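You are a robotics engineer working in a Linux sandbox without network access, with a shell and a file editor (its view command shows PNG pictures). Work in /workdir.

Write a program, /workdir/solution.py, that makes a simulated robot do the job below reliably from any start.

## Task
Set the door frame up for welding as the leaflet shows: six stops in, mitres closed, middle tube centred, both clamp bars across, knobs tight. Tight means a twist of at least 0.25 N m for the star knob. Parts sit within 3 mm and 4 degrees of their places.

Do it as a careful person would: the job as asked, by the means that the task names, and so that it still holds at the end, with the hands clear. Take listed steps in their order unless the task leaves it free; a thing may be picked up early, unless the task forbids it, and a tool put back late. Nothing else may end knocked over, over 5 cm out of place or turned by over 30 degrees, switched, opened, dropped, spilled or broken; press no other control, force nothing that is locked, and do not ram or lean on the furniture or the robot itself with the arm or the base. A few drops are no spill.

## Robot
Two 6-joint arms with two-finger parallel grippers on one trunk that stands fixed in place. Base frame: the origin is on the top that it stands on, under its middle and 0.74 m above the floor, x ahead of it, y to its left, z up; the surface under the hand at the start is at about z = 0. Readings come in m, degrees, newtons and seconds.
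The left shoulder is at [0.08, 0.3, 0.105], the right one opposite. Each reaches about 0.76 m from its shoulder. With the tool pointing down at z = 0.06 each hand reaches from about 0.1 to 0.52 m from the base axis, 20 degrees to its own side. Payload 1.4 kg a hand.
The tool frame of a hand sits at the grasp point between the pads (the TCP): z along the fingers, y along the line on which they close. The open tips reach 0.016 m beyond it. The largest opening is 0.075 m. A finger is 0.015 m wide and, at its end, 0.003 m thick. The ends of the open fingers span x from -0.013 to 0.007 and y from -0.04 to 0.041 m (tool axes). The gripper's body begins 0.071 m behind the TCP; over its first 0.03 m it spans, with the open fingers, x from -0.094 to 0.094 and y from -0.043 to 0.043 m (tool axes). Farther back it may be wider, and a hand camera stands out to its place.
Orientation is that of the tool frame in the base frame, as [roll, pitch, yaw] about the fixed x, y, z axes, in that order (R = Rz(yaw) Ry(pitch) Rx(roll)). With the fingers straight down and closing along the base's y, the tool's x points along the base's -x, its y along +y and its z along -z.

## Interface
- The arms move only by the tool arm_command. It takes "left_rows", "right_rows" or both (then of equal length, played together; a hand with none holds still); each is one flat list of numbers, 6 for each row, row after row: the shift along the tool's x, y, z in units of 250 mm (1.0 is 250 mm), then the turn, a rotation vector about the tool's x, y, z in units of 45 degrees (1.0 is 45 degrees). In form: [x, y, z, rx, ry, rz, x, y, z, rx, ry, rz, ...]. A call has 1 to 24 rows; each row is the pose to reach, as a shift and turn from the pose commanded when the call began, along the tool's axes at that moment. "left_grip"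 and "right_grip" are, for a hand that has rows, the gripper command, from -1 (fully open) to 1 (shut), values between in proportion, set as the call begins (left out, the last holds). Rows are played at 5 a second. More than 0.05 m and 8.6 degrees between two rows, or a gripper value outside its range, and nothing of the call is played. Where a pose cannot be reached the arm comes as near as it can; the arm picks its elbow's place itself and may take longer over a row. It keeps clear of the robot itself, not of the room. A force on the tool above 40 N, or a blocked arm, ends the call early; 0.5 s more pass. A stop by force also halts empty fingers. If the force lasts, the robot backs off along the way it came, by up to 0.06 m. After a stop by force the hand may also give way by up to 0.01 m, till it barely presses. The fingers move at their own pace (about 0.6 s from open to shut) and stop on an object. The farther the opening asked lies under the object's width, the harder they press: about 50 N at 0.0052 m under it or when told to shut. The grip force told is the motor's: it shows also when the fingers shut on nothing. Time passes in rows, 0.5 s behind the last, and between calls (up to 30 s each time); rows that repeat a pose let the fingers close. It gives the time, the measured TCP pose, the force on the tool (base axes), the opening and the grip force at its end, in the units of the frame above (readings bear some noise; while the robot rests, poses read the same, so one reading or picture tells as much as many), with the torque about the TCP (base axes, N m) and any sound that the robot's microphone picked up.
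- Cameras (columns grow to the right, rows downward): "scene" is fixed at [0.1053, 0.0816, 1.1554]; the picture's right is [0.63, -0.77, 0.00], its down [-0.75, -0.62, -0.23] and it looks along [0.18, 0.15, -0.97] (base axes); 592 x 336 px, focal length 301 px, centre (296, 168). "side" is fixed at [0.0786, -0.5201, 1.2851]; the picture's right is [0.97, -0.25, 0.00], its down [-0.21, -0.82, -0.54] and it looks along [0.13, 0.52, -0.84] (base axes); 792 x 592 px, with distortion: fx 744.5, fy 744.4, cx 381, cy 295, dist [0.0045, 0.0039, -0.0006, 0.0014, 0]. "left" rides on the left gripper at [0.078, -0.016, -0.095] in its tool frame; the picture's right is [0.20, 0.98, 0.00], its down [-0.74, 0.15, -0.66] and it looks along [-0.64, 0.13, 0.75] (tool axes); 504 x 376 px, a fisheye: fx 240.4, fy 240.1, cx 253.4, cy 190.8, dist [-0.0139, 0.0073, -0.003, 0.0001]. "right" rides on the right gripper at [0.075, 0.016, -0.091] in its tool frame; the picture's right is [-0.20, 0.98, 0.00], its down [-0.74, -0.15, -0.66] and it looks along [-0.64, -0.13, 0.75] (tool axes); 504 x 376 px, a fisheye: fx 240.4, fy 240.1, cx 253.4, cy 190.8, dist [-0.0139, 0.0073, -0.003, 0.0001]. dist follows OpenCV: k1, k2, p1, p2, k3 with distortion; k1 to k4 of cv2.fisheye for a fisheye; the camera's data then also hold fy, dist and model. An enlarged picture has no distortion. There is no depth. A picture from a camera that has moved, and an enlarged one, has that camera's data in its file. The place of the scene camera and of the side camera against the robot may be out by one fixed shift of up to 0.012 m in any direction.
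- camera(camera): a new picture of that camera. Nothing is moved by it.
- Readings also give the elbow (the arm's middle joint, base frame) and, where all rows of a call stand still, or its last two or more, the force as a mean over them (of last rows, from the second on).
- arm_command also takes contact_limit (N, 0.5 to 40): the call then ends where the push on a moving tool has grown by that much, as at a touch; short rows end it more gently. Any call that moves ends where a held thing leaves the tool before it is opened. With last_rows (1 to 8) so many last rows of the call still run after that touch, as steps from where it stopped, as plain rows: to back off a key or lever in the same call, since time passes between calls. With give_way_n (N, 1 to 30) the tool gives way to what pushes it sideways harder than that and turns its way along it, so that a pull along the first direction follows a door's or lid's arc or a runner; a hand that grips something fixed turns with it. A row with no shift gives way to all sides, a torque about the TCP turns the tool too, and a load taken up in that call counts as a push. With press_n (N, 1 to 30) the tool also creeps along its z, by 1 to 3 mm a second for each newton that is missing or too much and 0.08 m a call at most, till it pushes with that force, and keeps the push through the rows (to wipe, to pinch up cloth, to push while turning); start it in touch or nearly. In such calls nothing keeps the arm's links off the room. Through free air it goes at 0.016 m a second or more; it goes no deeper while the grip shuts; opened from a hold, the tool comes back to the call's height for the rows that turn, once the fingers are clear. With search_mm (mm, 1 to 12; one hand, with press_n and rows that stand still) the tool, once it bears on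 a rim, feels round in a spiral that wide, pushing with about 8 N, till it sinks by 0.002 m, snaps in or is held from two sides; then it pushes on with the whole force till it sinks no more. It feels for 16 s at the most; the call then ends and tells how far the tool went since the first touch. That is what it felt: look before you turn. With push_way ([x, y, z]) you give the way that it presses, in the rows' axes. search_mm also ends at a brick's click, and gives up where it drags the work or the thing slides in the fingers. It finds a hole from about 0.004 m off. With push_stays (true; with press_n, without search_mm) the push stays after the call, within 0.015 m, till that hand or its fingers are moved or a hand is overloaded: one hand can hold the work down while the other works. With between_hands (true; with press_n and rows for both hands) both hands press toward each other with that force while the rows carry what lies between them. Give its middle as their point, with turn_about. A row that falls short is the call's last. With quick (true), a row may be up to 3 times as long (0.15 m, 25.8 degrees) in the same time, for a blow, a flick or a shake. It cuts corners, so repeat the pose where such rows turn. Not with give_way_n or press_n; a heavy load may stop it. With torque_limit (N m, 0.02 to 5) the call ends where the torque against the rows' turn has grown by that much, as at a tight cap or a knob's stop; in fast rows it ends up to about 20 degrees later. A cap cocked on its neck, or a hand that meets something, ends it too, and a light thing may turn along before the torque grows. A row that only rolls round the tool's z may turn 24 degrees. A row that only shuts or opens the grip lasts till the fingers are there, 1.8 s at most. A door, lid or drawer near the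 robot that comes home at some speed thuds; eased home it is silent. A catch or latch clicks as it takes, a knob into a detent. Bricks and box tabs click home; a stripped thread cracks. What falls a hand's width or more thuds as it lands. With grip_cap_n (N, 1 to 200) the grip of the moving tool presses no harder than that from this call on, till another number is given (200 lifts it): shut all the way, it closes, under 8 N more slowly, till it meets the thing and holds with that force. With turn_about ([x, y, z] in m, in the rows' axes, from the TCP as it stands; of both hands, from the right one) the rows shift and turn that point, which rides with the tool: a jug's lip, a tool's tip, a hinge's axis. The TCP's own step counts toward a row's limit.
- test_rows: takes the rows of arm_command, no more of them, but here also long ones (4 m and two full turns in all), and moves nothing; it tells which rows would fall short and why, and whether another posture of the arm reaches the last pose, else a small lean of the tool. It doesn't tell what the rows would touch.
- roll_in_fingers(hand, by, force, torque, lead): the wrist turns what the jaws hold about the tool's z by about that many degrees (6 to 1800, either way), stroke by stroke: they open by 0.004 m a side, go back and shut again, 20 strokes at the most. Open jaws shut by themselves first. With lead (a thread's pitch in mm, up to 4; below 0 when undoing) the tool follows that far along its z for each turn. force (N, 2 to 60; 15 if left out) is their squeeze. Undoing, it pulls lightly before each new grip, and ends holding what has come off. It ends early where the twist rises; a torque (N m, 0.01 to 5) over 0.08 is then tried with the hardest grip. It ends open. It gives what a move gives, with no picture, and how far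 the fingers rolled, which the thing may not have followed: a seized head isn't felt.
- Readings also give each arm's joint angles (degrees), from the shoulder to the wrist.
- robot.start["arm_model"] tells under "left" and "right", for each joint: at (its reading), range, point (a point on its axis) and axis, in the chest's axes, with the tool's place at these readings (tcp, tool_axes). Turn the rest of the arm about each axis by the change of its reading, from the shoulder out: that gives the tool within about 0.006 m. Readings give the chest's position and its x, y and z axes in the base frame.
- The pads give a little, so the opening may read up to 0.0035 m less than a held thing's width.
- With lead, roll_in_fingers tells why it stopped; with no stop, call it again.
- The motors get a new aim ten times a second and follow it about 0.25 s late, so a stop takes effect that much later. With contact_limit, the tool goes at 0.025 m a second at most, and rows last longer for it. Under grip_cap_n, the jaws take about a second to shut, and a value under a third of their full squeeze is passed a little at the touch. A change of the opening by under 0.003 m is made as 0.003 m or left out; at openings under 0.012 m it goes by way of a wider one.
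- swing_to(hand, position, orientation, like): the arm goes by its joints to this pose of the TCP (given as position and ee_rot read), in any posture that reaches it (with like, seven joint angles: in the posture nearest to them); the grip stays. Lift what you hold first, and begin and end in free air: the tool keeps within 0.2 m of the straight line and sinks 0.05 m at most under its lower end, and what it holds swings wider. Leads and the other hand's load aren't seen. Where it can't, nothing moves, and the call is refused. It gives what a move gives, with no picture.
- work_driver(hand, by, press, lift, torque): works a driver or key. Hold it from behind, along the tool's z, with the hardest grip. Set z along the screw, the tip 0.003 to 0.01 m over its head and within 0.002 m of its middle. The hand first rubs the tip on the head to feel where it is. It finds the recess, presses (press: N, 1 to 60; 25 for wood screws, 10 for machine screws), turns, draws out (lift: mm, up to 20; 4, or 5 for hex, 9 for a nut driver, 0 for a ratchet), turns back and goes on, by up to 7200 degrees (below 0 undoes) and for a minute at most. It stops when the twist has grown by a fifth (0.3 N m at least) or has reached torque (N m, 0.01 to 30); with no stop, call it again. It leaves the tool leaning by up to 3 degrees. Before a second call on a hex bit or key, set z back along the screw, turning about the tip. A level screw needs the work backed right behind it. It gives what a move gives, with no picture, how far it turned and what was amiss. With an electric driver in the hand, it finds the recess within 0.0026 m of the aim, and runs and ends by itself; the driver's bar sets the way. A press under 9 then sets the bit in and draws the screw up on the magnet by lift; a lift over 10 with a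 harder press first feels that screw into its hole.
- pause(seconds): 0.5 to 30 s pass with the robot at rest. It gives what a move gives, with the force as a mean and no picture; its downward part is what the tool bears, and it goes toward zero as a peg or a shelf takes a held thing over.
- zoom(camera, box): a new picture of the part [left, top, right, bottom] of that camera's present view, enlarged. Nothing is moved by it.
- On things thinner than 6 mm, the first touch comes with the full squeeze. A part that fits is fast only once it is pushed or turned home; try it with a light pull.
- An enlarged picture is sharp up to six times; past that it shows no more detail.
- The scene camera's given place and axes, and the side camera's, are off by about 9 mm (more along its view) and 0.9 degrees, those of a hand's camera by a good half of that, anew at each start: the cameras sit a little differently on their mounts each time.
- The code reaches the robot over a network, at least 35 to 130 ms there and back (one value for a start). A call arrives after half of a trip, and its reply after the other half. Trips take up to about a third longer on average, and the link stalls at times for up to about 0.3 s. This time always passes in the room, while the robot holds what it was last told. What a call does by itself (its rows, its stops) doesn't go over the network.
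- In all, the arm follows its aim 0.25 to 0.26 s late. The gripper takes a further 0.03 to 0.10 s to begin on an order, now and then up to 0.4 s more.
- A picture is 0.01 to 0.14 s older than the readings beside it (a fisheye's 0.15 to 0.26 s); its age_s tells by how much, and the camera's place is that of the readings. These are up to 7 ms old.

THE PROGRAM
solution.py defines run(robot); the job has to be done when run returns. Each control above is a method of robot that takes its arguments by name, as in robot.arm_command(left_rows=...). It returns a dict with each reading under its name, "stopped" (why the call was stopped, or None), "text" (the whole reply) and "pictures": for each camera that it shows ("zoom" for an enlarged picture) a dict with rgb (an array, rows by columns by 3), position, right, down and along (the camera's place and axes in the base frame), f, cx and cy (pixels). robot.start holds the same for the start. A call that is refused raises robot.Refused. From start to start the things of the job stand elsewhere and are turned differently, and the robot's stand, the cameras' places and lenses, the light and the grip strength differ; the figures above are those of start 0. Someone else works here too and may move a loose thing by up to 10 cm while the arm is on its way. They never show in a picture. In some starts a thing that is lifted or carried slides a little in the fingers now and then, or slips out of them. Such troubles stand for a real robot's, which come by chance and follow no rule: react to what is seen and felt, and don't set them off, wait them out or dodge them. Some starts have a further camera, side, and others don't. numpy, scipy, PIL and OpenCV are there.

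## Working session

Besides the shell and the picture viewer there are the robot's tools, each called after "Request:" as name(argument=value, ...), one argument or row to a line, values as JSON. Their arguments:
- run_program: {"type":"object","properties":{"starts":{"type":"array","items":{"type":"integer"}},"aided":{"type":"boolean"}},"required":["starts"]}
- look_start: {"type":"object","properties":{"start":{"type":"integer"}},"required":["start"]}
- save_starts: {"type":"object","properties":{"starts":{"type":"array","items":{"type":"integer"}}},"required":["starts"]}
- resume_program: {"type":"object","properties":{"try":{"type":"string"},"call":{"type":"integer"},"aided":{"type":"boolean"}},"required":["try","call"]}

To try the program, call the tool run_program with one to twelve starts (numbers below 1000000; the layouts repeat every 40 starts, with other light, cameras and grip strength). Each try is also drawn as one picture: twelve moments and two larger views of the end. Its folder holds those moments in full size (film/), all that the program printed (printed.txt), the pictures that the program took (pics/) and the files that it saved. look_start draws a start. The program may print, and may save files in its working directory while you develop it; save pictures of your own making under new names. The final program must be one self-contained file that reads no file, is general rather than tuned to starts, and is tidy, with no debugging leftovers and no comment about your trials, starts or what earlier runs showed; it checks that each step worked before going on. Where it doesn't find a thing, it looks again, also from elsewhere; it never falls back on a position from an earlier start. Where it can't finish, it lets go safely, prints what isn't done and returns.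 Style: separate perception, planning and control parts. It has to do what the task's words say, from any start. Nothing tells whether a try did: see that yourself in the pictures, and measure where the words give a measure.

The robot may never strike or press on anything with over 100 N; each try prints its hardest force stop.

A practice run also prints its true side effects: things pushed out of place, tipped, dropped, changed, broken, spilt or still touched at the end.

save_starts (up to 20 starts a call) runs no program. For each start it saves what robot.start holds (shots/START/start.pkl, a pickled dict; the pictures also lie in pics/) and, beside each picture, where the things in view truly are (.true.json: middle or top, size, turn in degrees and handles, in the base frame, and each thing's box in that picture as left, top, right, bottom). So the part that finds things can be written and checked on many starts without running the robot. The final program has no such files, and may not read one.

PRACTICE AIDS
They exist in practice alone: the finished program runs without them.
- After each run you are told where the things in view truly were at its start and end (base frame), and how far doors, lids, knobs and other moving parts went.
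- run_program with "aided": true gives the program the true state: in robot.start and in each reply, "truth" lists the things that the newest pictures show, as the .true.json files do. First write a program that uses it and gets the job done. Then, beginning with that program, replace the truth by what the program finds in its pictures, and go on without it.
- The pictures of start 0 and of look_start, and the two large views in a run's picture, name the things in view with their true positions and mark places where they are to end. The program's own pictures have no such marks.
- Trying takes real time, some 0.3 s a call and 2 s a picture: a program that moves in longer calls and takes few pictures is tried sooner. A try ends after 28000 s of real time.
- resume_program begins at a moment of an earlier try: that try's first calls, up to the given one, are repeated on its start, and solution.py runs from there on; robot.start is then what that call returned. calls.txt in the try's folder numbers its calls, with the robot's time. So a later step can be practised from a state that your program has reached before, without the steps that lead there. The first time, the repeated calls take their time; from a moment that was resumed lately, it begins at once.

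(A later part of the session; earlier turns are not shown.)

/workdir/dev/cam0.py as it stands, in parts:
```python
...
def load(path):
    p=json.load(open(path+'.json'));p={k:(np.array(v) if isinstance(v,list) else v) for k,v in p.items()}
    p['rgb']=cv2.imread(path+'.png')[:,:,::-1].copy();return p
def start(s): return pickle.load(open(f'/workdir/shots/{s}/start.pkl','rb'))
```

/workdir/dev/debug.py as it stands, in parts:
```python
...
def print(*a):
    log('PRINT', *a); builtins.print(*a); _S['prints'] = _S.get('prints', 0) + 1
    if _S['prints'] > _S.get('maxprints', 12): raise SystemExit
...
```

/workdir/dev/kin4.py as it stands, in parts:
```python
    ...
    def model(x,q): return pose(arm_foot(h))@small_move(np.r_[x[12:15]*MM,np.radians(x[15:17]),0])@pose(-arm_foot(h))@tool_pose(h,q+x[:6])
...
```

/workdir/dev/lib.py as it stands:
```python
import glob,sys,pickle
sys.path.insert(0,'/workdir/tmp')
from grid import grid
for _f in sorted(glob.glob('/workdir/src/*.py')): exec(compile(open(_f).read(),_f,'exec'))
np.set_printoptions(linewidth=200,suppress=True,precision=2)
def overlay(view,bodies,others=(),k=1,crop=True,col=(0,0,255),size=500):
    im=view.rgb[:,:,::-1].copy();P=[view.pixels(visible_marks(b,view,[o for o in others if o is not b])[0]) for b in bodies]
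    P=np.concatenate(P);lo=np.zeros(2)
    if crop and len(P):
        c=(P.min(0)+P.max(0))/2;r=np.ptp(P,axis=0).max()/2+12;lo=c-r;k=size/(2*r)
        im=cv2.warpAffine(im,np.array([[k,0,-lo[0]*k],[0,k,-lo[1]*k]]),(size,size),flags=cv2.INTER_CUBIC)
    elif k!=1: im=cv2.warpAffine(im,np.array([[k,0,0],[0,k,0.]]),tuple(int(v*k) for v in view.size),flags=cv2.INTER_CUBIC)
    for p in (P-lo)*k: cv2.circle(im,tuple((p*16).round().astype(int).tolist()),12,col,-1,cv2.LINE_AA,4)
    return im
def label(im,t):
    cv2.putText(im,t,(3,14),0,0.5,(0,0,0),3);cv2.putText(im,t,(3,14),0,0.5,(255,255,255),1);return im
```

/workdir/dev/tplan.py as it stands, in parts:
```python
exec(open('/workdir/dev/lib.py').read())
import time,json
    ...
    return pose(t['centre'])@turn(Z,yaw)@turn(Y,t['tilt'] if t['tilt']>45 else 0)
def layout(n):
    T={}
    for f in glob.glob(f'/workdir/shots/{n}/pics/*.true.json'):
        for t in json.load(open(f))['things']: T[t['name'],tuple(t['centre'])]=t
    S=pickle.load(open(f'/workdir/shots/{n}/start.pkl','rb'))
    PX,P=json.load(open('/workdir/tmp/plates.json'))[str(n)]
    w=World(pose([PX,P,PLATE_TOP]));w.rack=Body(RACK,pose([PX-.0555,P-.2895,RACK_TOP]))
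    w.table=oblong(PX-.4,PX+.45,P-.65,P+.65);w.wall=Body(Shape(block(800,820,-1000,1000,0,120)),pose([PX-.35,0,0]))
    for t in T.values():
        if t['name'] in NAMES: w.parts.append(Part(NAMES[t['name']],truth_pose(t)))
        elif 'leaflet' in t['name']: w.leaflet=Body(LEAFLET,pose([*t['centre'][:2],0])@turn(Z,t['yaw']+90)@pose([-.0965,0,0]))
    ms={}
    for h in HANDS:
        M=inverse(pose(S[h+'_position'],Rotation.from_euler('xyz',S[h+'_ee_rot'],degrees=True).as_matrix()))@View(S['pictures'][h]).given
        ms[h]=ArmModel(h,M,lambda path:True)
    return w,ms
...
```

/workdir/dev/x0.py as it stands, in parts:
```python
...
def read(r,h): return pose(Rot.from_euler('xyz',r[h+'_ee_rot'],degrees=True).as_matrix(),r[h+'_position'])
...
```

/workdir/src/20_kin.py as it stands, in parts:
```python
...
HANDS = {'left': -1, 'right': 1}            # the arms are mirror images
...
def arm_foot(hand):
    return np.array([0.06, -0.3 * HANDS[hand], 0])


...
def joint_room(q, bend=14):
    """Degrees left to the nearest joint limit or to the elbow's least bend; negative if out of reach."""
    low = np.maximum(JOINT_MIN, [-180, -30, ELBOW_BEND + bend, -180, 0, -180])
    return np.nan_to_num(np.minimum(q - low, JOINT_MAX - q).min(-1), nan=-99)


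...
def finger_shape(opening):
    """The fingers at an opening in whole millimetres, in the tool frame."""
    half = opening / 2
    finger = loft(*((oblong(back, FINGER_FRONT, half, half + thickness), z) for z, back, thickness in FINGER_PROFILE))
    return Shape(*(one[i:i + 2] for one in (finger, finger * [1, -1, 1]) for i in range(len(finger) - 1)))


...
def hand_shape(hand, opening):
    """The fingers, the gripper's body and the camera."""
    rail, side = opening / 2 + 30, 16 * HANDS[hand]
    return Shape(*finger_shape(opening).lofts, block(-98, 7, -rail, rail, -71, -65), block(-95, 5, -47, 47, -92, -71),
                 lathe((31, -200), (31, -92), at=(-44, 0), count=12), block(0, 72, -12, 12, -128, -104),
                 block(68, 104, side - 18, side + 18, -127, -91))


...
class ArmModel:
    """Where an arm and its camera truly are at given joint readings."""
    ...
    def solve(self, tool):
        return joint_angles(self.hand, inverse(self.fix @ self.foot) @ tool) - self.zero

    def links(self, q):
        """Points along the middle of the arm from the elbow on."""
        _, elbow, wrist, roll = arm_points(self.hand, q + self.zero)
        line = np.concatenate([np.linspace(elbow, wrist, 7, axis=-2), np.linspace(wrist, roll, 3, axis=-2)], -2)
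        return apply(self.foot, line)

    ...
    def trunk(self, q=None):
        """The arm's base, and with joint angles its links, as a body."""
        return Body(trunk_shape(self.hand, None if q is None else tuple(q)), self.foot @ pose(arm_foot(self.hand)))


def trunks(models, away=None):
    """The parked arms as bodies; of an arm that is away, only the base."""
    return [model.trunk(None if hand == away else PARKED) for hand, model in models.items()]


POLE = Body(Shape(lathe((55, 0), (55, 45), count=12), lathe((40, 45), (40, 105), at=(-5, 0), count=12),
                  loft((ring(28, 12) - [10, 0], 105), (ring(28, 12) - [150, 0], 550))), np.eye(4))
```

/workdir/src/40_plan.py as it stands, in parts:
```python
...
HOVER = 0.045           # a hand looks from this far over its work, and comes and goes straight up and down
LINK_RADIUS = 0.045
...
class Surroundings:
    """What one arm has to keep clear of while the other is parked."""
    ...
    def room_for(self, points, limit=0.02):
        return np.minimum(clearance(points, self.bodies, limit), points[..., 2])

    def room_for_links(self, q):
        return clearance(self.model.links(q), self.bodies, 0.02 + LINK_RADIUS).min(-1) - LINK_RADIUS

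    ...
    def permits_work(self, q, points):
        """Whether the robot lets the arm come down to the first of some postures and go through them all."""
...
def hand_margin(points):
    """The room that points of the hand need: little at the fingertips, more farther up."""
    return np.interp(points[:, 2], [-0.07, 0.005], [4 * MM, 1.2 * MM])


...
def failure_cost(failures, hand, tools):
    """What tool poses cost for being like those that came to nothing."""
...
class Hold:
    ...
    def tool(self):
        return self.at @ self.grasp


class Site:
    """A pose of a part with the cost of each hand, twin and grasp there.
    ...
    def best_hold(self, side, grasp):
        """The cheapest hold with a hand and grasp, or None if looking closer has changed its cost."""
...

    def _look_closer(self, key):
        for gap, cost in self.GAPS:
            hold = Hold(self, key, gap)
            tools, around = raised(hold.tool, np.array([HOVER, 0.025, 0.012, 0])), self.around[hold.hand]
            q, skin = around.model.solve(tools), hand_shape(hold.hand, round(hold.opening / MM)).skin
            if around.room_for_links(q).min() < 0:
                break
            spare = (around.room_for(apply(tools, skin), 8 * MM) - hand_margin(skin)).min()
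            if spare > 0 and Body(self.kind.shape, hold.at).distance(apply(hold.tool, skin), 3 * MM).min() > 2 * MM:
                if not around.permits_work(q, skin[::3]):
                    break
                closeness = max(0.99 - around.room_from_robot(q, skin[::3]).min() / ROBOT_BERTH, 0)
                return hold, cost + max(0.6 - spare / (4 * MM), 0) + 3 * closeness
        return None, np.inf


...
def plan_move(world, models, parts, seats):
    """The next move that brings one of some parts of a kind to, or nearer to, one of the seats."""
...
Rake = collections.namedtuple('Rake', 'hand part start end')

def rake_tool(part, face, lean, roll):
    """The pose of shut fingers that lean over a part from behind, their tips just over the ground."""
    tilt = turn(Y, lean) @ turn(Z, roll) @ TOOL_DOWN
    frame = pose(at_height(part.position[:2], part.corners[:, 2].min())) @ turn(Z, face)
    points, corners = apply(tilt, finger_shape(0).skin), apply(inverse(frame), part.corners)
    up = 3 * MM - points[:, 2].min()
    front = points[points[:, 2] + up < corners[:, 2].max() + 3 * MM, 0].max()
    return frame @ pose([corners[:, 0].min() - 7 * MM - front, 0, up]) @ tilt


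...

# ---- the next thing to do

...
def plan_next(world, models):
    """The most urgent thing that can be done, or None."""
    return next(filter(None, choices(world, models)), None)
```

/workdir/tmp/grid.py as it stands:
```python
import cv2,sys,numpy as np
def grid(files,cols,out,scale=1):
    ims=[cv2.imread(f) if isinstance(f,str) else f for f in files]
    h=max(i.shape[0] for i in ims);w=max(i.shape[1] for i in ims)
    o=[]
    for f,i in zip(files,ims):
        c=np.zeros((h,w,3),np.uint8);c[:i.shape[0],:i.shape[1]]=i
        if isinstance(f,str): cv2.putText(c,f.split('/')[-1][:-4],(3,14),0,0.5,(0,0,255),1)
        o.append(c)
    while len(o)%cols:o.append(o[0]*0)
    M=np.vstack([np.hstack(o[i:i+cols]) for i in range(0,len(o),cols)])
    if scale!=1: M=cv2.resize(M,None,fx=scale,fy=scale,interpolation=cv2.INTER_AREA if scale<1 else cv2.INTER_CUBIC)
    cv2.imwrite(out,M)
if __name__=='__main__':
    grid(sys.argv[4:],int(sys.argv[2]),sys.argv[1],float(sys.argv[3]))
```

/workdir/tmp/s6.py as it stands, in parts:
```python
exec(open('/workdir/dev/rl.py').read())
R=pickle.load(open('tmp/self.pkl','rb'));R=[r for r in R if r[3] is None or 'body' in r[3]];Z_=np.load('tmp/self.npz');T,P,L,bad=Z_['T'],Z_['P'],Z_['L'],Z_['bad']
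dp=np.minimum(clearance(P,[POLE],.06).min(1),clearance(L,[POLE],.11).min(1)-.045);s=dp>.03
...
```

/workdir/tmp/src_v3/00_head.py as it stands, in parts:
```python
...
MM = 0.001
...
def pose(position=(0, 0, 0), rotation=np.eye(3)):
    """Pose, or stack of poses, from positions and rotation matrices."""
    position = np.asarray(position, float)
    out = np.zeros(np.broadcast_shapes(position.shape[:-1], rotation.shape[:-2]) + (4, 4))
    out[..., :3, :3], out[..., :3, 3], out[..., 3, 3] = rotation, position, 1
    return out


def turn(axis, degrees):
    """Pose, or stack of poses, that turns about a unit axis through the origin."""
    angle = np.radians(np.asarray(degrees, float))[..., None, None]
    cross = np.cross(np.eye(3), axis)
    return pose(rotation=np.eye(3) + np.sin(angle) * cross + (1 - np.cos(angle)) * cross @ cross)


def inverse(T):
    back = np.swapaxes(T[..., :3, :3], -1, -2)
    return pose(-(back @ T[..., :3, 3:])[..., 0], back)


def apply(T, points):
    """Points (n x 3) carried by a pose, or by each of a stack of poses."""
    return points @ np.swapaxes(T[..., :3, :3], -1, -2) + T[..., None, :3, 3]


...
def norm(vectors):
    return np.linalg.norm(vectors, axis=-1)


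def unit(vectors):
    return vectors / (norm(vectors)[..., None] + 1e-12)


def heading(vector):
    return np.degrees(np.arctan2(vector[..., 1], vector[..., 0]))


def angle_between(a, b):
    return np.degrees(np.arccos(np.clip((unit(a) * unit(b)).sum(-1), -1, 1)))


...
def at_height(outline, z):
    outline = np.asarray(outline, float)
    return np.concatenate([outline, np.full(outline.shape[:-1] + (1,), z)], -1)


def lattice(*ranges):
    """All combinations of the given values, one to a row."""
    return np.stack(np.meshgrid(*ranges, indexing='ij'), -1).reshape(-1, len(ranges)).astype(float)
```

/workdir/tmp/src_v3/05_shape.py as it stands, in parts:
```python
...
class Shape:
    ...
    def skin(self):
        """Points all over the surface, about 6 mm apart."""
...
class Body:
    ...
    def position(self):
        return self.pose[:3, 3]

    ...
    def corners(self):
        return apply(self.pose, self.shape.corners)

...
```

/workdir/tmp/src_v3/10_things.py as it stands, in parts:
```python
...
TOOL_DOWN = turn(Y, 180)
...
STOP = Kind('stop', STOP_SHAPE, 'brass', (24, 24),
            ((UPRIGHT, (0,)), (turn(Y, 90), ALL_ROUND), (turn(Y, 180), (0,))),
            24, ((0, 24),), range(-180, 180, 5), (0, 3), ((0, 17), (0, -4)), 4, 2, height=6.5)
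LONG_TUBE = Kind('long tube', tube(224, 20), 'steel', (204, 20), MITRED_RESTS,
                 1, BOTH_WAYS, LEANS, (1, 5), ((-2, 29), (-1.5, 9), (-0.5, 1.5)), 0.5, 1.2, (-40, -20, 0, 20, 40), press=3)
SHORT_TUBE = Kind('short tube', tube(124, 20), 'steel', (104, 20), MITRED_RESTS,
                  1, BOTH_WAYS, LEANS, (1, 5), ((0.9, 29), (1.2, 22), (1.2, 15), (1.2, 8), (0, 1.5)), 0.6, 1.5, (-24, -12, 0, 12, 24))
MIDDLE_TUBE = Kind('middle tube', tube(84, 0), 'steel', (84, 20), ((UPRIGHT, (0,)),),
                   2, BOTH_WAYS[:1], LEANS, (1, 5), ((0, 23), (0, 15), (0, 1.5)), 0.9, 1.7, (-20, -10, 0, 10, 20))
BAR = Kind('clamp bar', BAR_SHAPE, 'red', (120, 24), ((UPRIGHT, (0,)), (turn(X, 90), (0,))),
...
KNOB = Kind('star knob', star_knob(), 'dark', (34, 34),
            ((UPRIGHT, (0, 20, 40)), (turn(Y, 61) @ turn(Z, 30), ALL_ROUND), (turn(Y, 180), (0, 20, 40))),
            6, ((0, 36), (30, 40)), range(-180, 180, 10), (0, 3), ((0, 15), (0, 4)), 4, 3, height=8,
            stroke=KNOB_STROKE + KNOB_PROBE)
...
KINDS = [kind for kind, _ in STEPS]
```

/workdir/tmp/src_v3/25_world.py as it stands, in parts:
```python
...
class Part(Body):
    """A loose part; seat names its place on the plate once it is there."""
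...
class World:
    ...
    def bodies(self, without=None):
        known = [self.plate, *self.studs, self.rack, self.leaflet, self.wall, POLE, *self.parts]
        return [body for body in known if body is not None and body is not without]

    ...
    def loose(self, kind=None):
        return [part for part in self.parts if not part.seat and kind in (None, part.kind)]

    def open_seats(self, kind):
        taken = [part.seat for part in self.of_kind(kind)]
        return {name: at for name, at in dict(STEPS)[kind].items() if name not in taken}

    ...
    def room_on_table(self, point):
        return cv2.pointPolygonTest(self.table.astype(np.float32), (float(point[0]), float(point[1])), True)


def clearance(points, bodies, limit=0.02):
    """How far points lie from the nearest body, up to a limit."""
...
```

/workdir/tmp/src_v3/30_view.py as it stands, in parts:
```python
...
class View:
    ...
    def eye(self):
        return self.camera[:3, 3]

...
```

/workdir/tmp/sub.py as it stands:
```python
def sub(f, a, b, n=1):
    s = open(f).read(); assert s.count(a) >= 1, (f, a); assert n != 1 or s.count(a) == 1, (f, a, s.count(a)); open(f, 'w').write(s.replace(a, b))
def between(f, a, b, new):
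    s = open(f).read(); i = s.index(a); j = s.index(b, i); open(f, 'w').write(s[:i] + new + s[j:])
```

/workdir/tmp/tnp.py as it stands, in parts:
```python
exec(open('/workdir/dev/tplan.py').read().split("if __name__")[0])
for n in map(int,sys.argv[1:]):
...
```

```bash
cd /workdir && for d in runs/02[6-9]_* runs/030_*; do echo "$d: $(grep PRINT $d/log.txt | sed -E 's/ +/ /g; s/PRINT Looking again: //' | cut -c1-70 | head -4 | tr '\n' ';')"; done; python3 - <<'EOF'
exec(open('/workdir/dev/lib.py').read())
import re
out=pickle.load(open('tmp/self.pkl','rb'))
print(len(out), out[0][:2], out[0][3])
import collections
print(collections.Counter(re.sub(r'[-0-9.]+','N',o[3].split('(')[1].split(';')[0]) if '(' in o[3] else o[3] for o in out).most_common(12))
EOF
```

```text
runs/026_start0:  144 110 a stop is not where it was seen.; 955 794 the fingers missed a short tube.; 2090 1411 stopped in row 5 (left hand): the held thing left the tool;; 2137 1461 PRINT The door frame is set up.;
runs/026_start1:  209 168 stopped in row 6 (right hand): the held thing left the tool; ; 401 329 the fingers missed a stop.; 554 453 the fingers missed a stop.; 592 487 stopped in row 6 (right hand): the held thing left the tool; ;
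runs/026_start23:  1615 1212 a star knob is not where it was seen.; 2048 1417 PRINT The door frame is set up.;
runs/026_start28:  1285 1071 stopped in row 1 (right hand): the force on the tool passed; 1565 1323 a short tube does not go into its place.; 1809 1536 a short tube does not go into its place.; 2058 1735 a middle tube has slid too far in the fingers.;
runs/026_start3:  444 356 stopped in row 6 (right hand): the held thing left the tool; ; 472 381 stopped in row 6 (right hand): the held thing left the tool; ; 825 668 stopped in row 10 (right hand): the held thing left the tool;; 1371 1146 stopped in row 16 (right hand): the held thing left the too;
runs/026_start31:  686 594 the fingers missed a long tube.; 706 614 a long tube is not where it was seen.; 862 827 a long tube is not where it was seen.; 1013 1049 the fingers missed a long tube.;
runs/026_start35:  178 130 a stop has slid too far in the fingers.; 430 341 stopped in row 6 (right hand): the held thing left the tool; ; 1118 913 stopped in row 6 (right hand): the held thing left the tool;; 1643 1285 the fingers missed a star knob.;
runs/026_start4:  142 113 a stop is not where it was seen.; 172 139 a stop is not where it was seen.; 202 165 a stop is not where it was seen.; 227 186 a stop is not where it was seen.;
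runs/026_start5:  541 418 a long tube is not where it was seen.; 942 777 a short tube has slid too far in the fingers.; 1096 916 stopped in row 6 (right hand): the held thing left the tool;; 2131 1431 PRINT The door frame is set up.;
runs/026_start7:  891 733 a short tube has slid too far in the fingers.; 1240 1043 a short tube has slid too far in the fingers.; 1258 1063 a short tube is not where it was seen.; 2386 1681 PRINT The door frame is set up.;
runs/026_start8:  1330 1077 a short tube has slid too far in the fingers.; 2518 1750 PRINT The door frame is set up.;
runs/026_start9:  575 448 the plate does not show.; 598 468 a long tube is not where it was seen.; 1710 1373 the fingers missed a star knob.; 2382 1687 PRINT The door frame is set up.;
runs/027_start1: 
runs/028_start1: 
runs/029_start1: 
runs/029_start31: 
runs/030_start1:  413 307 a stop is not where it was seen.; 2228 1490 PRINT The door frame is set up.;
runs/030_start11:  1213 1014 a clamp bar is not where it was seen.; 1305 1078 stopped in row 9 (left hand): the held thing left the tool;; 2176 1474 PRINT The door frame is set up.;
runs/030_start12:  594 437 stopped in row 6 (left hand): the held thing left the tool; t; 703 534 the arm falls short of a place.; 2358 1607 PRINT The door frame is set up.;
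runs/030_start13:  187 119 stopped in row 6 (left hand): the held thing left the tool; t; 777 562 stopped in row 6 (left hand): the held thing left the tool; t; 939 688 a stop has slid too far in the fingers.; 969 714 stopped in row 7 (left hand): the held thing left the tool; t;
runs/030_start15:  2706 1847 PRINT The door frame is set up.;
runs/030_start16:  2311 1564 PRINT The door frame is set up.;
runs/030_start2:  1649 1233 the arm falls short of a place.; 1739 1282 the arm falls short of a place.; 2391 1613 PRINT The door frame is set up.;
runs/030_start28:  2043 1317 PRINT The door frame is set up.;
runs/030_start3:  441 331 stopped in row 11 (right hand): the held thing left the tool;; 1346 1093 a short tube does not go into its place.; 1695 1404 stopped in row 7 (right hand): the held thing left the tool; 2713 1917 PRINT The door frame is set up.;
runs/030_start31:  947 775 the arm falls short of a place.; 973 798 the arm falls short of a place.; 998 821 the arm falls short of a place.; 1023 844 the arm falls short of a place.;
runs/030_start35:  183 119 a stop is not where it was seen.; 557 418 stopped in row 6 (left hand): the held thing left the tool; t; 1195 941 stopped in row 7 (right hand): the held thing left the tool;; 1849 1332 the arm falls short of a place.;
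runs/030_start4:  165 114 a stop is not where it was seen.; 511 370 the arm falls short of a place.; 551 391 the arm falls short of a place.; 580 412 the arm falls short of a place.;
6033 ('left', 0.04) the arm would meet the robot's bodyTraceback (most recent call last):
  File "<stdin>", line 6, in <module>
    self.update(iterable, **kwds)
    ~~~~~~~~~~~^^^^^^^^^^^^^^^^^^
    _count_elements(self, iterable)
    ~~~~~~~~~~~~~~~^^^^^^^^^^^^^^^^
  File "<stdin>", line 6, in <genexpr>
TypeError: argument of type 'NoneType' is not iterable
```

```bash
cd /workdir && for d in runs/026_start0 runs/026_start23 runs/026_start5 runs/026_start9 runs/026_start7 runs/030_start1 runs/030_start11 runs/030_start35 runs/02[0-5]_*; do grep -E " move | survey ->|PRINT" $d/log.txt 2>/dev/null| grep -B1 -A1 "not where it was" | sed -E 's/ q \[[^]]*\]//g; s/seated.*//; s/ +/ /g; s/==>.*//' | grep -v PRINT| cut -c1-130 | head -2 | tr '\n' ' ' | sed "s|^|$d|;s|$|\n|"; done
```

```text
runs/026_start0 117 106 move left stop None at [156. 123. 21.] lean 0 gap 16   154 127 survey -> n=15 new: stop[195,235,21] stop[246,284,20] stop[215,48,21] longt[420,580,10] clamp[448,-131,6] stark[432,-20,1 
runs/026_start23 1602 1207 move right star knob None at [ 527. -155. 15.] lean 10 gap 16   1628 1233 survey -> n=15 new: stark[506,-63,15]  
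runs/026_start5 531 414 move left long tube None at [384. 579. 10.] lean 0 gap 16   550 438 survey -> n=15 new: stark[517,230,14] longt[364,675,10]  
runs/026_start9 586 464 move left long tube None at [375. 168. 10.] lean 30 gap 16   609 488 survey -> n=15 new: longt[432,245,10]  
runs/026_start7 1249 1059 move left short tube None at [160. 419. 10.] lean 0 gap 16   1267 1083 survey -> n=15 new: short[158,420,10]  
runs/030_start1 403 303 move right stop None at [ 178. -378. 20.] lean 25 gap 16   424 324 survey -> n=15 new: stop[186,-465,12]  
runs/030_start11 1197 1009 move right clamp bar None at [ 620. -187. 6.] lean 30 gap 16   1225 1032 survey -> n=15 new: clamp[566,-162,6]  
runs/030_start35 146 114 move right stop None at [ 192. -124. 20.] lean 0 gap 16   196 137 survey -> n=15 new: stop[134,-471,20] stop[305,-333,21] stop[246,-538,21] short[167,-5,10] clamp[509,-127,6] stop[187,-18 
runs/024_start6 120 108 move right stop None at [ 169. -180. 21.] lean 0 gap 16   158 131 survey -> n=15 new: short[161,39,10] stark[520,-685,14] stop[158,-230,21]  
runs/025_start10 355 289 move right stop None at [ 549. -131. 21.] lean 40 gap 16   382 314 survey -> n=15 new: stop[572,-216,12]  
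runs/025_start14 230 186 move right stop None at [ 129. -457. 21.] lean 0 gap 16   244 205 survey -> n=15 new: stop[76,-527,12]  
```

```bash
cd /workdir && python3 - <<'EOF'
exec(open('tmp/sub.py').read())
sub('dev/tplan.py',"ms[h]=ArmModel(h,M,lambda path:True)","ms[h]=ArmModel(h,M,functools.partial(oracle,ms,h))")
sub('dev/tplan.py',"def layout(n):","""def oracle(ms,h,path):
    q=np.array(path);q=np.concatenate([np.linspace(a,b,4)[1:] for a,b in zip(q,q[1:])]+[q[:1]]);m=ms[h];skin=hand_shape(h,40).skin[::3]
    def c(bodies): return min(clearance(apply(m.tool(q),skin),bodies,.03).min(),clearance(m.links(q),bodies,.08).min()-LINK_RADIUS)
    return c(trunks(ms,h))>.016 and c([POLE])>.003
def layout(n):""")
EOF
cat > dev/mc.py <<'EOF'
__name__='x'
exec(open('/workdir/dev/tplan.py').read())
import copy
def clone(w):
    v=copy.copy(w);v.parts=[copy.copy(p) for p in w.parts];v.tight=set(w.tight);v.sought=set(KINDS);v.failures=[];return v
def do(w,m):
    if isinstance(m,Rake):
        d=(m.end-m.start)[:3,3];m.part.pose=pose(d-.01*unit(d))@m.part.pose;return 'R'
    a,b=m;p=a.site.part;p.pose=b.at;p.seat=b.site.seat
    if p.seat and p.kind is KNOB: w.tight.add(p.seat)
    return 's' if p.seat else '*'
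def finish(w,ms,kind):
    out=''
    for _ in range(14):
        if not w.open_seats(kind) or not w.loose(kind): return out,True
        m=plan_next(w,ms)
        if not m or isinstance(m,Kind): return out,False
        out+=do(w,m)
    return out,False
if sys.argv[1]!='lib':
  for n in map(int,sys.argv[2:]):
    w,ms=layout(n);w.sought=set(KINDS);rng=np.random.default_rng(n+100*int(sys.argv[1]));tot=0;t0=time.time()
    for _ in range(30):
        m=plan_next(w,ms)
        if not m or isinstance(m,Kind):
            if w.loose(): print(n,'NOMINAL FAIL',[(p.kind.name,p.position.round(3).tolist()) for p in w.loose()][:1],flush=True)
            break
        part=m.part if isinstance(m,Rake) else m[0].site.part
        for k in range(2 if part.kind in(STOP,) else 1):
            v=clone(w);p=v.parts[w.parts.index(part)]
            for _ in range(30):
                T=part.pose@np.eye(4);xy=T[:3,3]+turn(Z,rng.uniform(0,360))[:3,0]*rng.uniform(.05,.1)
                if p.kind is STOP and rng.uniform()<.6: p.pose=pose([*xy[:2],0])@turn(Z,rng.uniform(0,360))@STOP.rests[1][0]
                else: p.pose=pose(xy,(turn(Z,rng.normal()*10)@T)[:3,:3])
                if clearance(apply(p.pose,p.shape.skin),[*v.bodies(p),*(x.trunk() for x in ms.values())]).min()>.002 and v.room_on_table(xy)>.03: break
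            else: continue
            tot+=1
            if plan_move(v,ms,[p],v.open_seats(p.kind)): continue
            before=clone(v);out,ok=finish(v,ms,p.kind)
            print(n,'ok' if ok else 'FAIL',p.kind.name,(before.parts[v.parts.index(p)].position*1e3).round(),out,flush=True)
            if not ok: pickle.dump((n,p.kind.name,[(q.kind.name,q.pose,q.seat) for q in before.parts]),open('/workdir/tmp/mc/%d_%s_%d.pkl'%(n,sys.argv[1],tot),'wb'))
        do(w,m)
    print(n,'total',tot,'t %.0f'%(time.time()-t0),flush=True)
EOF
mkdir -p tmp/mc; cat dev/lib.py | head -5; (OMP_NUM_THREADS=1 python3 dev/mc.py 1 $(seq 0 2 38) > tmp/mc0.txt 2>&1 &) ; (OMP_NUM_THREADS=1 python3 dev/mc.py 1 $(seq 1 2 39) > tmp/mc1.txt 2>&1 &); sleep 560; cat tmp/mc0.txt tmp/mc1.txt
```

```text
import glob,sys,pickle
sys.path.insert(0,'/workdir/tmp')
from grid import grid
for _f in sorted(glob.glob('/workdir/src/*.py')): exec(compile(open(_f).read(),_f,'exec'))
np.set_printoptions(linewidth=200,suppress=True,precision=2)
0 FAIL stop [115. 187.  12.] ss
0 FAIL long tube [634. 505.  10.] R
0 total 24 t 45
2 total 21 t 14
4 FAIL stop [129. 263.  21.] sssss
4 FAIL stop [ 55. -58.  12.] s
4 total 24 t 52
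6 FAIL stop [ 123. -342.   21.] ssss
6 total 23 t 30
8 total 22 t 33
10 FAIL stop [ 71. -11.  12.] sss*s
10 FAIL stop [642. -88.  12.] ss*s*
10 FAIL long tube [625. 546.  10.] 
10 ok middle tube [417. 777.  10.] Rs
10 ok middle tube [383. 690.  10.] Rs
10 total 24 t 82
12 FAIL stop [ 129. -297.   12.] s*s
12 ok stop [  55. -136.   12.] R*s
12 total 24 t 58
14 FAIL stop [ 153. -334.   12.] sssss
14 FAIL stop [ 162. -303.   12.] sssss
14 ok stop [ 139. -386.   12.] ssssR**s
14 total 21 t 52
16 ok stop [163. -75.  12.] ssss*s
16 ok stop [ 352. -141.   12.] sssR*s
16 ok stop [ 124. -204.   12.] R*s
16 total 23 t 43
18 ok stop [ 128. -173.   12.] ssss*sR*s
18 FAIL star knob [683. -81.  15.] 
18 total 25 t 35
20 total 22 t 21
22 ok clamp bar [584. 241.   6.] sRs
22 total 23 t 22
24 total 24 t 26
26 ok clamp bar [ 555. -162.    6.] R*s
26 total 25 t 23
28 ok stop [ 168. -353.   12.] sssssR*s
28 FAIL stop [ 138. -296.   21.] sssss
1 ok stop [ 235. -176.   12.] sss*sR*s
1 total 25 t 42
3 total 23 t 30
5 ok long tube [567. 568.  10.] Rs
5 total 23 t 32
7 total 25 t 40
9 ok clamp bar [ 546. -519.    6.] Rs
9 total 25 t 39
11 FAIL clamp bar [ 687. -158.    6.] 
11 total 23 t 40
13 FAIL clamp bar [662. -20.   6.] 
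13 total 26 t 48
15 FAIL stop [  89. -184.   12.] sss
15 FAIL stop [ 125. -275.   21.] ss
15 total 22 t 42
17 FAIL stop [ 111. -238.   12.] *s
17 ok stop [ 393. -141.   12.] R*s
17 ok clamp bar [ 614. -197.    6.] Rs
17 ok clamp bar [ 582. -152.    6.] Rs
17 total 28 t 58
19 total 24 t 23
21 ok stop [173. 295.  12.] RR*s
21 total 25 t 37
23 FAIL stop [ 695. -143.   12.] 
23 NOMINAL FAIL [('long tube', [0.573, 0.548, 0.01])]
23 total 10 t 12
25 total 23 t 18
27 ok long tube [600. 635.  10.] RRs
27 total 25 t 27
29 ok long tube [486. 696.  10.] Rs
29 total 22 t 15
31 NOMINAL FAIL [('middle tube', [0.187, 0.282, 0.01])]
31 total 16 t 14
33 ok stop [-15. 193.  12.] sR*s
33 FAIL stop [113. 330.  21.] 
33 total 23 t 32
```

```bash
cd /workdir && sleep 60; tail -n 5 tmp/mc0.txt tmp/mc1.txt; python3 - <<'EOF'
exec(open('tmp/sub.py').read())
f='src/40_plan.py'
between(f,"def rake_tool(part, face, lean, roll):","# ---- the next thing to do",'''def rake_tools(part, face):
    """Poses of shut fingers behind a part, their tips just over the ground; the best for pushing come first."""
    lean, aside, roll = lattice((10, 20, 28, 35, 42, 49, 55), (0, -30, 30, -60, 60, -90, 90), range(-180, 180, 30)).T
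    order = np.argsort(lean / 40 + abs(aside) / 45 + 2 * abs(abs(roll) - 90) / 90)
    tilts = (turn(Z, aside) @ turn(Y, lean) @ turn(Z, roll - aside) @ TOOL_DOWN)[order]
    frame = pose(at_height(part.position[:2], part.corners[:, 2].min())) @ turn(Z, face)
    rear, _, height = (apply(inverse(frame), part.corners) * [-1, 1, 1]).max(0)
    x, y, z = np.moveaxis(apply(tilts, finger_shape(0).skin), -1, 0)
    up = 3 * MM - z.min(1)
    front, tip = (np.where(z + up[:, None] < top, x, -1).max(1) for top in (height + 3 * MM, 6 * MM))
    touching = (z + up[:, None] < height + 3 * MM) & (x > front[:, None] - 3 * MM)
    shifts = np.c_[-rear - 7 * MM - front, -(y * touching).sum(1) / touching.sum(1), up]
    return (frame @ pose(shifts) @ tilts)[front - tip < 1.5 * height]


def rake_outcomes(world, models, part):
    """The free ways to push a part, each with the cost of grasping it afterwards or its distance from the arms."""
    kind, others = part.kind, world.bodies(part)
    feet = np.array([arm_foot(hand) for hand in HANDS])
    if kind.patch[0] > kind.patch[1]:
        ways = lattice(heading(part.pose[:3, 0]) + np.arange(0, 360, 90), (-25, 0, 25))
    else:
        ways = lattice(range(0, 360, 30), [0])
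    for (face, aside), length in itertools.product(ways, (0.03, 0.06, 0.09)):
        way = turn(Z, face + aside)[:3, 0]
        sweep = pose(np.linspace(0.01 * way, length * way, 8) + 2 * MM * Z) @ part.pose
        room = clearance(apply(sweep, part.shape.skin), [*others, *trunks(models)])
        if room.min() > 1.5 * MM and world.room_on_table(sweep[-1, :3, 3]) > kind.shape.reach:
            cost = Site(world, models, kind, pose(length * way) @ part.pose, part=part).least_cost()
            cost = min(cost, 8 + 20 * abs(norm(feet - sweep[-1, :3, 3]) - 0.3).min())
            endwise = abs(part.pose[:3, 0] @ way) > 0.8 and kind.patch[0] > kind.patch[1]
            yield cost + abs(aside) / 50 + 2 * endwise + 1 - room[-1].min() / 0.02, part, face, (length + 0.01) * way


def plan_rake(world, models, parts):
    """The rake with the best outcome for one of some parts."""
    outcomes = [outcome for part in parts for outcome in rake_outcomes(world, models, part)]
    for _, part, face, shift in sorted(outcomes, key=lambda outcome: outcome[0]):
        starts = rake_tools(part, face)
        tools = pose(np.r_[[HOVER * Z], np.linspace(0 * shift, shift, 5), [shift + HOVER * Z]]) @ starts[:, None]
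        candidates = []
        for hand in HANDS:
            around, shape = Surroundings(world, models, hand, part), hand_shape(hand, 0)
            q = around.model.solve(tools)
            good = (joint_room(q, 8).min(1) > 3) & (failure_cost(world.failures, hand, starts) < 3)
            for points in (shape.corners, shape.skin[::3]):
                if good.any():
                    good[good] = (around.room_for(apply(tools[good], points), 5 * MM) > hand_margin(points)).all((1, 2))
            candidates += [(index, hand, around, q[index]) for index in np.flatnonzero(good)]
        for index, hand, around, q in sorted(candidates, key=lambda candidate: candidate[:2])[:40]:
            if around.room_for_links(q).min() > 0 and around.permits_work(q, hand_shape(hand, 0).skin[::3]):
                return Rake(hand, part, starts[index], tools[index, -2])
    return None


''')
sub(f,'''    def _look_closer(self, key):''','''    def least_cost(self):
        """The cost of its best hold, if one of the few that seem best will do."""
        for _ in range(8):
            side, _, grasp = np.unravel_index(self.costs.argmin(), self.costs.shape)
            if self.costs.min() == np.inf or self.best_hold(side, grasp):
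                return self.costs.min()
        return min((self.costs[key] for key in self.holds), default=np.inf)

    def _look_closer(self, key):''')
f='src/10_things.py'
sub(f,"(-20, -10, 0, 10, 20))","(-30, -20, -10, 0, 10, 20, 30))")
sub(f,"(-24, -12, 0, 12, 24))","(-36, -24, -12, 0, 12, 24, 36))")
sub(f,"(-40, -20, 0, 20, 40), press=3","(-60, -40, -20, 0, 20, 40, 60), press=3")
EOF
cat > dev/mc2.py <<'EOF'
import sys
args=sys.argv[1:];sys.argv=['x','lib']
exec(open('/workdir/dev/mc.py').read())
KN={k.name:k for k in KINDS}
def case(f):
    n,name,parts=pickle.load(open(f,'rb'));w,ms=layout(n);w.parts=[];w.sought=set(KINDS)
    for k,T,s in parts: w.parts.append(Part(KN[k],T));w.parts[-1].seat=s
    w.tight={p.seat for p in w.parts if p.kind is KNOB and p.seat}
    return w,ms,KN[name]
_do=do
def do(w,m):
    r=_do(w,m)
    return r if r!='R' else ' R%s%d(%d,%d) '%(m.hand[0],angle_between(m.start[:3,2],-Z),*(m.end-m.start)[:2,3]*1e3)
for f in args:
    w,ms,k=case(f);t0=time.time();out,ok=finish(w,ms,k)
    print(f[7:],k.name,'ok' if ok else 'FAIL %s'%[(p.position*1e3).round().tolist() for p in w.loose(k)],out,'t %.0f'%(time.time()-t0),flush=True)
EOF
ls tmp/mc | wc -l; export OMP_NUM_THREADS=1; (python3 dev/mc2.py $(ls tmp/mc/*.pkl | awk 'NR%2') > tmp/m0.txt 2>&1 &); python3 dev/tplan.py 31 > tmp/m1.txt 2>&1; timeout 450 python3 dev/mc2.py $(ls tmp/mc/*.pkl | awk 'NR%2==0') >> tmp/m1.txt 2>&1; cat tmp/m0.txt tmp/m1.txt
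```

```text
==> tmp/mc0.txt <==
28 total 23 t 40
30 FAIL stop [ 82. 175.  12.] sss
30 ok clamp bar [545.  98.   6.] R*s
30 total 25 t 57
32 ok stop [226. 268.  12.] sssssRRRRR*s

==> tmp/mc1.txt <==
35 FAIL stop [ 133. -275.   21.] ss*s
35 total 24 t 44
37 FAIL stop [613.   7.  12.] 
37 total 23 t 40
39 total 25 t 35
23
0_1_14.pkl long tube ok  Rl42(-49,-49) *s t 5
10_1_16.pkl long tube ok  Rl49(-29,-63) *s t 6
10_1_6.pkl stop ok ss*s Rr42(-86,-50) *s t 25
12_1_8.pkl stop FAIL [[129.0, -297.0, 12.0]] s*s t 22
14_1_1.pkl stop ok sssss Rr35(0,-99) **s t 23
15_1_5.pkl stop FAIL [[59.0, -184.0, 12.0]] sss Rl42(-40,0)  t 50
17_1_9.pkl stop FAIL [[111.0, -238.0, 12.0]] *s t 10
23_1_10.pkl stop ok  Rr49(-49,86)  Rr49(-34,19)  Rr42(-69,0) *s t 14
31 y0.25 15 t25/5.1 sL0/0 sL0/0 sL0/0 sL5/5 sL5/5 sL15/15 lL0/0 lL30/30 hL0/0 hL10/10 RAKEL10/99 mL10/10 cL0/0 cL30/30 kL0/0 kR0/0* kL0/0
0_1_8.pkl stop ok ss Rl28(0,-69) s t 20
10_1_4.pkl stop ok sss*s Rr35(0,99) *s t 45
11_1_19.pkl clamp bar ok  Rr55(-73,-68) *s t 5
13_1_22.pkl clamp bar ok  Rr55(-95,-28) s t 3
14_1_2.pkl stop ok sssss Rr20(0,-99) **s t 26
15_1_8.pkl stop FAIL [[125.0, -275.0, 21.0]] ss t 12
18_1_24.pkl star knob FAIL [[683.0, -81.0, 15.0]]  t 4
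28_1_2.pkl stop FAIL [[138.0, -296.0, 21.0]] sssss t 14
33_1_11.pkl stop FAIL [[113.0, 330.0, 21.0]]  t 7
37_1_11.pkl stop ok  Rr49(-99,0) *s t 9
4_1_9.pkl stop ok s Rl20(86,49) *s t 23
```

```bash
cd /workdir && awk '$2>=378 && $2<=473' runs/030_start31/log.txt | cut -c1-190 | tail -42; awk '$2>=570 && $2<=607' runs/030_start31/log.txt | cut -c1-190 | tail -22
```

```text
  500  378   seats s69/100 s72/100 s75/100 s72/100 s74/100 s72/100
  500  378  survey -> n=15 new:  seated: 
  500  378  move left long tube None at [390. 551.  10.] lean 0 gap 16 q [-44.  42.  72.  67.  89.  56.] ==> left long tube row 4 at [411. 240.  34.] lean 0 gap 16 q [ 14.  21.  98.  61.  89
  504  379   set_opening -> 36.0 w 36.0
  510  382   fit#31 long tube share 0.87 moved [-2.4  4.3  2.2  0.   0.   0.3]
  511  383   move_to -> err [ 0.3 -1.4 -0.2 -0.1 -0.2 -0.4] F [0.8, 0.1, 0.7]
  511  383   settle -> True err [ 0.3 -1.4 -0.2 -0.1 -0.2 -0.4] F [0.8, 0.1, 0.7]
  513  384   move_to -> err [ 0.7 -0.5  2.2  0.1 -0.1 -0.1] F [0.2, 0.0, 1.2]
  514  385   settle -> True err [-0.3  1.9  0.9  0.1 -0.2  0.2] F [-1.3, -1.2, 0.4]
  515  386   set_opening -> 0.0 w 19.7
  525  390   fit#32 long tube share 0.79 moved [-0.2 -0.4 -1.   0.2 -0.3 -0. ]
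  525  391   fit#33 plate share 0.79 moved [-0.2  0.7 -1.   0.2  0.1 -0.2]
  525  391   sink 
  527  392    move_to -> err [-0.2  0.5 -1.1 -0.4  0.2  0.4] F [-0.2, 1.3, 0.1]
  544  408      fit#34 plate share 0.80 moved [-0.5 -0.6  0.2 -0.3 -0.3  0.1]
  545  410      fit#35 plate share 0.80 moved [-0.2  0.1 -0.   0.   0.   0.1]
  547  412      fit#36 plate share 0.79 moved [-0.1  0.3  0.   0.1 -0.   0. ]
  547  412     settle -> False err [ 0.5 -0.1 -0.5  0.3 -0.1  0.1] F [3.6, -0.6, -0.5]
  547  412    guide -> TRUTH left long_tube true-believed [-0.4  2.  -2.5] yaw -0.1 tool [ 2.  -0.4  2.5] at [51.4 -0.  38.5] lean 0
  549  413    move_to -> err [-0.3 -1.5 -1.4 -0.3  0.3 -0.1] F [0.9, -0.1, 0.0]
  560  423      fit#37 plate share 0.81 moved [ 0.5  0.2 -0.2 -0.   0.1 -0. ]
  567  430      fit#38 plate share 0.81 moved [-0.1 -0.1 -0.1  0.   0.1  0. ]
  571  433     settle -> False err [-0.5 -1.5 -1.1 -0.8 -0.5 -0. ] F [-0.7, -0.2, 0.9]
  571  433    guide -> TRUTH left long_tube true-believed [ 1.   3.7 -2.9] yaw 0.0 tool [3.7 1.  2.8] at [51.  -1.7 17.9] lean 1
  572  434    move_to -> err [-0.4  2.   2.8  0.6 -0.3 -0. ] F [-2.3, -0.4, 0.6]
  595  454     settle -> False err [ 0.2  1.9  1.2  0.6 -0.1  0. ] F [-1.2, -1.0, 2.7]
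  595  454    guide -> TRUTH left long_tube true-believed [-0.6 -0.   2.3] yaw -0.0 tool [-0.  -0.6 -2.3] at [52.6  2.  12.7] lean 0
  595  454   sink -> True
  597  455   move_to -> err [-2.1  1.9  1.3  0.7  0.1 -0. ] F [-6.2, 0.8, 0.4]
  598  456   set_opening -> 36.0 w 35.5
  610  461   anchor -> left [ 0.01  0.09 -0.08  0.09  0.12  0.11] None
  610  473   seats s71/100 s74/100 s79/100 s71/100 s68/100 s67/100 l76/100
  610  473  survey -> n=15 new:  seated: lon(53.2 3.9 0.1|3.9)
  610  473  move left long tube None at [411. 244.  34.] lean 0 gap 16 q [ 13.  21.  98.  61.  89. -71.] ==> left long tube row 4 at [411. 240.  34.] lean 0 gap 16 q [ 14.  21.  98.  61.  89
  610  473   grip_in_seat 
  732  570    move_to -> err [-0.4  0.1 -0.8 -0.2  0.1 -0. ] F [-0.3, 0.6, -1.3]
  732  571      fit#50 plate share 0.82 moved [ 0.3 -0.1 -0.1 -0.2 -0.   0.1]
  740  579      fit#51 plate share 0.81 moved [-0.6 -0.1 -0.2  0.1  0.1 -0. ]
  740  579     settle -> True err [ 0.   0.3  0.4 -0.1 -0.4 -0.1] F [3.0, -0.3, -1.8]
  740  579    guide -> TRUTH left long_tube true-believed [-0.7  3.7  4.6] yaw 0.1 tool [ 3.9 -0.6 -4.5] at [-51.3   0.3  19.4] lean 1
  742  580    move_to -> err [ 0.4  0.5 -0.3  0.1  0.  -0.1] F [-0.5, 1.4, -0.3]
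  744  583      fit#52 plate share 0.81 moved [-0.6  0.2 -0.2  0.1  0.1 -0.1]
  746  586      fit#53 plate share 0.81 moved [-0.2 -0.1  0.2 -0.1  0.1  0. ]
  748  588      fit#54 plate share 0.80 moved [ 0.2  0.2  0.1  0.  -0.  -0. ]
  748  588     settle -> True err [ 0.2 -0.3 -0.5 -0.2 -0.2  0. ] F [3.3, -0.2, -1.8]
  748  588    guide -> TRUTH left long_tube true-believed [-0.8  4.3  5. ] yaw -0.0 tool [ 4.5 -0.7 -4.9] at [-52.2  -0.3  11. ] lean 1
  748  588   sink -> True
  750  589   move_to -> err [ 2.8  0.   0.7 -0.2 -0.5  0. ] F [4.3, 0.1, -2.2]
  751  590   set_opening -> 36.0 w 35.5
  763  595   anchor -> left [-0.    0.14 -0.15  0.11 -0.08  0.1 ] None
  763  607   seats s73/100 s74/100 s79/100 s72/100 s67/100 s67/100 l77/100 l78/100
  763  607  survey -> n=15 new:  seated: lon(-49.5 4.0 -1.4|6.9) lon(53.1 0.5 0.1|0.7)
  763  607  move left long tube None at [309. 245.  34.] lean 0 gap 16 q [ -1.  -2. 126.  57.  89.  94.] ==> left long tube row 1 at [305. 241.  34.] lean 0 gap 16 q [  0.  -3. 127.  57.  89
  763  607   grip_in_seat 
```

```bash
cd /workdir && awk '$2>=544 && $2<=570' runs/030_start31/log.txt | cut -c1-190 | head -24; ls runs/030_start31/*.jpg; for d in runs/030_*; do grep "TRUTH.*long_tube" $d/log.txt | awk -v d=$d 'NR%3==0{print d, $0}' | sed -E 's/ +/ /g; s/guide -> TRUTH//; s/true-believed//' | cut -c1-150; done
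```

```text
  692  544   seats s70/100 s74/100 s79/100 s74/100 s69/100 s68/100 l76/100
  692  544  survey -> n=15 new: longt[498,341,10] seated: lon(53.1 0.5 0.2|0.7)
  692  544  move left long tube None at [498. 341.  10.] lean 0 gap 16 q [ -2.  39.  76.  66.  89. -85.] ==> left long tube row 1 at [305. 241.  34.] lean 0 gap 16 q [ 20.   0. 124.  57.  89
  695  545   set_opening -> 36.0 w 35.5
  704  549   fit#46 long tube share 0.83 moved [ 0.1 -3.5 -5.6  0.   0.  -0.1]
  706  550   move_to -> err [-0.3  3.6  0.5  0.1 -0.   0.3] F [0.7, 0.9, 2.4]
  707  551   settle -> True err [-0.   1.8 -1.4  0.1  0.1  0.3] F [-1.3, 0.9, 1.1]
  709  552   move_to -> err [0.8 1.5 3.1 0.  0.  0.3] F [0.9, -0.5, 5.4]
  718  560   settle -> False err [0.7 0.9 2.5 0.2 0.1 0.1] F [-0.2, 0.5, 6.5]
  720  561   set_opening -> 0.0 w 19.5
  725  564   fit#47 long tube share 0.77 moved [ 1.1 -0.4 -0.1 -1.5  0.3 -0.2]
  725  565   fit#48 plate share 0.80 moved [-0.3  0.3  0.1  0.1 -0.1 -0.1]
  725  565   sink 
  727  566    move_to -> err [ 0.9 -0.4 -2.3 -0.4  0.2  0.2] F [0.3, 1.0, -0.5]
  729  569      fit#49 plate share 0.78 moved [-0.2  0.1 -0.2 -0.   0.   0. ]
  729  569     settle -> True err [ 0.1 -0.4  0.4 -0.3 -0.2 -0.2] F [1.8, -0.6, -1.0]
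  729  569    guide -> TRUTH left long_tube true-believed [-1.2  4.5  4.6] yaw 0.2 tool [ 4.6 -1.2 -4.5] at [-50.8  -0.5  39.4] lean 1
  732  570    move_to -> err [-0.4  0.1 -0.8 -0.2  0.1 -0. ] F [-0.3, 0.6, -1.3]
runs/030_start31/sheet00.jpg
runs/030_start31/sheet01.jpg
runs/030_start31/sheet02.jpg
runs/030_start31/sheet03.jpg
runs/030_start31/sheet04.jpg
runs/030_start1 750 571  left long_tube  [ 0.3 -0.2 -0.3] yaw 0.2 tool [-0.2 0.3 0.3] at [-52.3 0.2 11.3] lean 0
runs/030_start1 814 625  left long_tube  [0.3 7.2 1.9] yaw 0.0 tool [ 6.6 0.3 -3.4] at [52.7 -0.2 11.1] lean 11
runs/030_start11 591 453  left long_tube  [ 0.8 0.5 -1.1] yaw -0.2 tool [0.5 0.8 1.1] at [52.2 0.5 11.1] lean 1
runs/030_start11 652 507  left long_tube  [ 0.2 -0.9 0.4] yaw 0.0 tool [-0.9 0.2 -0.4] at [-52.2 -0.1 10.6] lean 0
runs/030_start12 698 531  left long_tube  [ 1.9 -2.6 7.6] yaw -0.0 tool [-3.9 1.9 -7. ] at [-52.9 1.6 10.4] lean 9
runs/030_start12 892 686  right long_tube  [ 0.2 0.3 -1.6] yaw -0.0 tool [-0.3 -0.2 1.6] at [50.8 -0.3 19.6] lean 1
runs/030_start12 1018 799  right long_tube  [-0.4 -0.2 0.1] yaw 0.1 tool [ 0.2 0.4 -0.2] at [52.4 0.2 10.9] lean 9
runs/030_start13 1163 868  left long_tube  [ 0.3 1.8 -0.9] yaw -0.0 tool [1.8 0.3 0.9] at [52.7 0.2 10.9] lean 0
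runs/030_start13 1402 1055  left long_tube  [-1.2 4.1 5.4] yaw 0.0 tool [ 4.2 -1.2 -5.3] at [-50.8 -0.1 38.6] lean 1
runs/030_start13 1488 1126  left long_tube  [ 0. -0.2 -1.4] yaw -0.1 tool [0.2 0. 1.4] at [-53. 0.2 11.4] lean 0
runs/030_start15 659 487  left long_tube  [ 0.7 -0.4 -0.3] yaw 0.0 tool [-0.4 0.7 0.3] at [-52.7 0.4 11.3] lean 1
runs/030_start15 873 671  left long_tube  [-0.8 1. -1. ] yaw -0.0 tool [ 1. -0.8 1. ] at [-52.2 -0. 11. ] lean 0
runs/030_start15 1051 803  left long_tube  [-0.3 -0.4 7.1] yaw 0.0 tool [-1.8 -0.3 -6.9] at [52.3 1.4 10.9] lean 11
runs/030_start16 612 461  left long_tube  [-0.4 -0.3 -0.3] yaw -0.1 tool [-0.3 -0.4 0.3] at [52.4 0.3 11.3] lean 0
runs/030_start16 726 555  left long_tube  [-0.7 0.1 -1.4] yaw 0.0 tool [-0.1 0.7 1.4] at [-52.3 -1.1 11.4] lean 0
runs/030_start2 594 444  left long_tube  [-1.2 4.3 4.3] yaw 0.0 tool [ 4.3 -1.2 -4.2] at [-51.8 -0.3 11.7] lean 0
runs/030_start2 711 540  left long_tube  [0.2 5.1 1.1] yaw -0.2 tool [ 4.8 0.2 -2.1] at [51.8 -0.1 18.9] lean 11
runs/030_start2 840 650  right long_tube  [-0.2 -0. -0. ] yaw -0.1 tool [0. 0.2 0. ] at [52.2 0. 11. ] lean 9
runs/030_start28 576 433  right long_tube  [ 0.6 5.8 -0.7] yaw -0.0 tool [ 5.7 0.5 -1.2] at [52.4 0.2 10.7] lean 18
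runs/030_start28 712 543  left long_tube  [-6.3 3. 24.5] yaw -0.0 tool [ -9.8 -6.3 -22.6] at [-51.7 1. 16.5] lean 30
runs/030_start3 714 549  left long_tube  [ 0.4 -0.3 0. ] yaw 0.0 tool [-0.3 0.4 0.1] at [-52.4 0.3 11. ] lean 19
runs/030_start3 900 695  right long_tube  [-0.5 -0.1 21.5] yaw -0.1 tool [ 0.3 -0.4 -21.5] at [51.5 0.1 17.5] lean 0
runs/030_start3 1140 903  right long_tube  [ 0.2 -1.1 0.5] yaw -0.0 tool [-1.1 0.2 -0.5] at [52.8 0.1 11.5] lean 0
runs/030_start31 595 454  left long_tube  [-0.6 -0. 2.3] yaw -0.0 tool [-0. -0.6 -2.3] at [52.6 2. 12.7] lean 0
runs/030_start31 740 579  left long_tube  [-0.7 3.7 4.6] yaw 0.1 tool [ 3.9 -0.6 -4.5] at [-51.3 0.3 19.4] lean 1
runs/030_start35 839 633  left long_tube  [-0.5 1.2 9.7] yaw -0.0 tool [-2.1 -0.5 -9.5] at [-51.5 -0.2 11.3] lean 19
runs/030_start35 974 748  left long_tube  [0.1 0.2 0.8] yaw -0.2 tool [-0.2 0.1 -0.8] at [51.9 -0.2 18.2] lean 29
```

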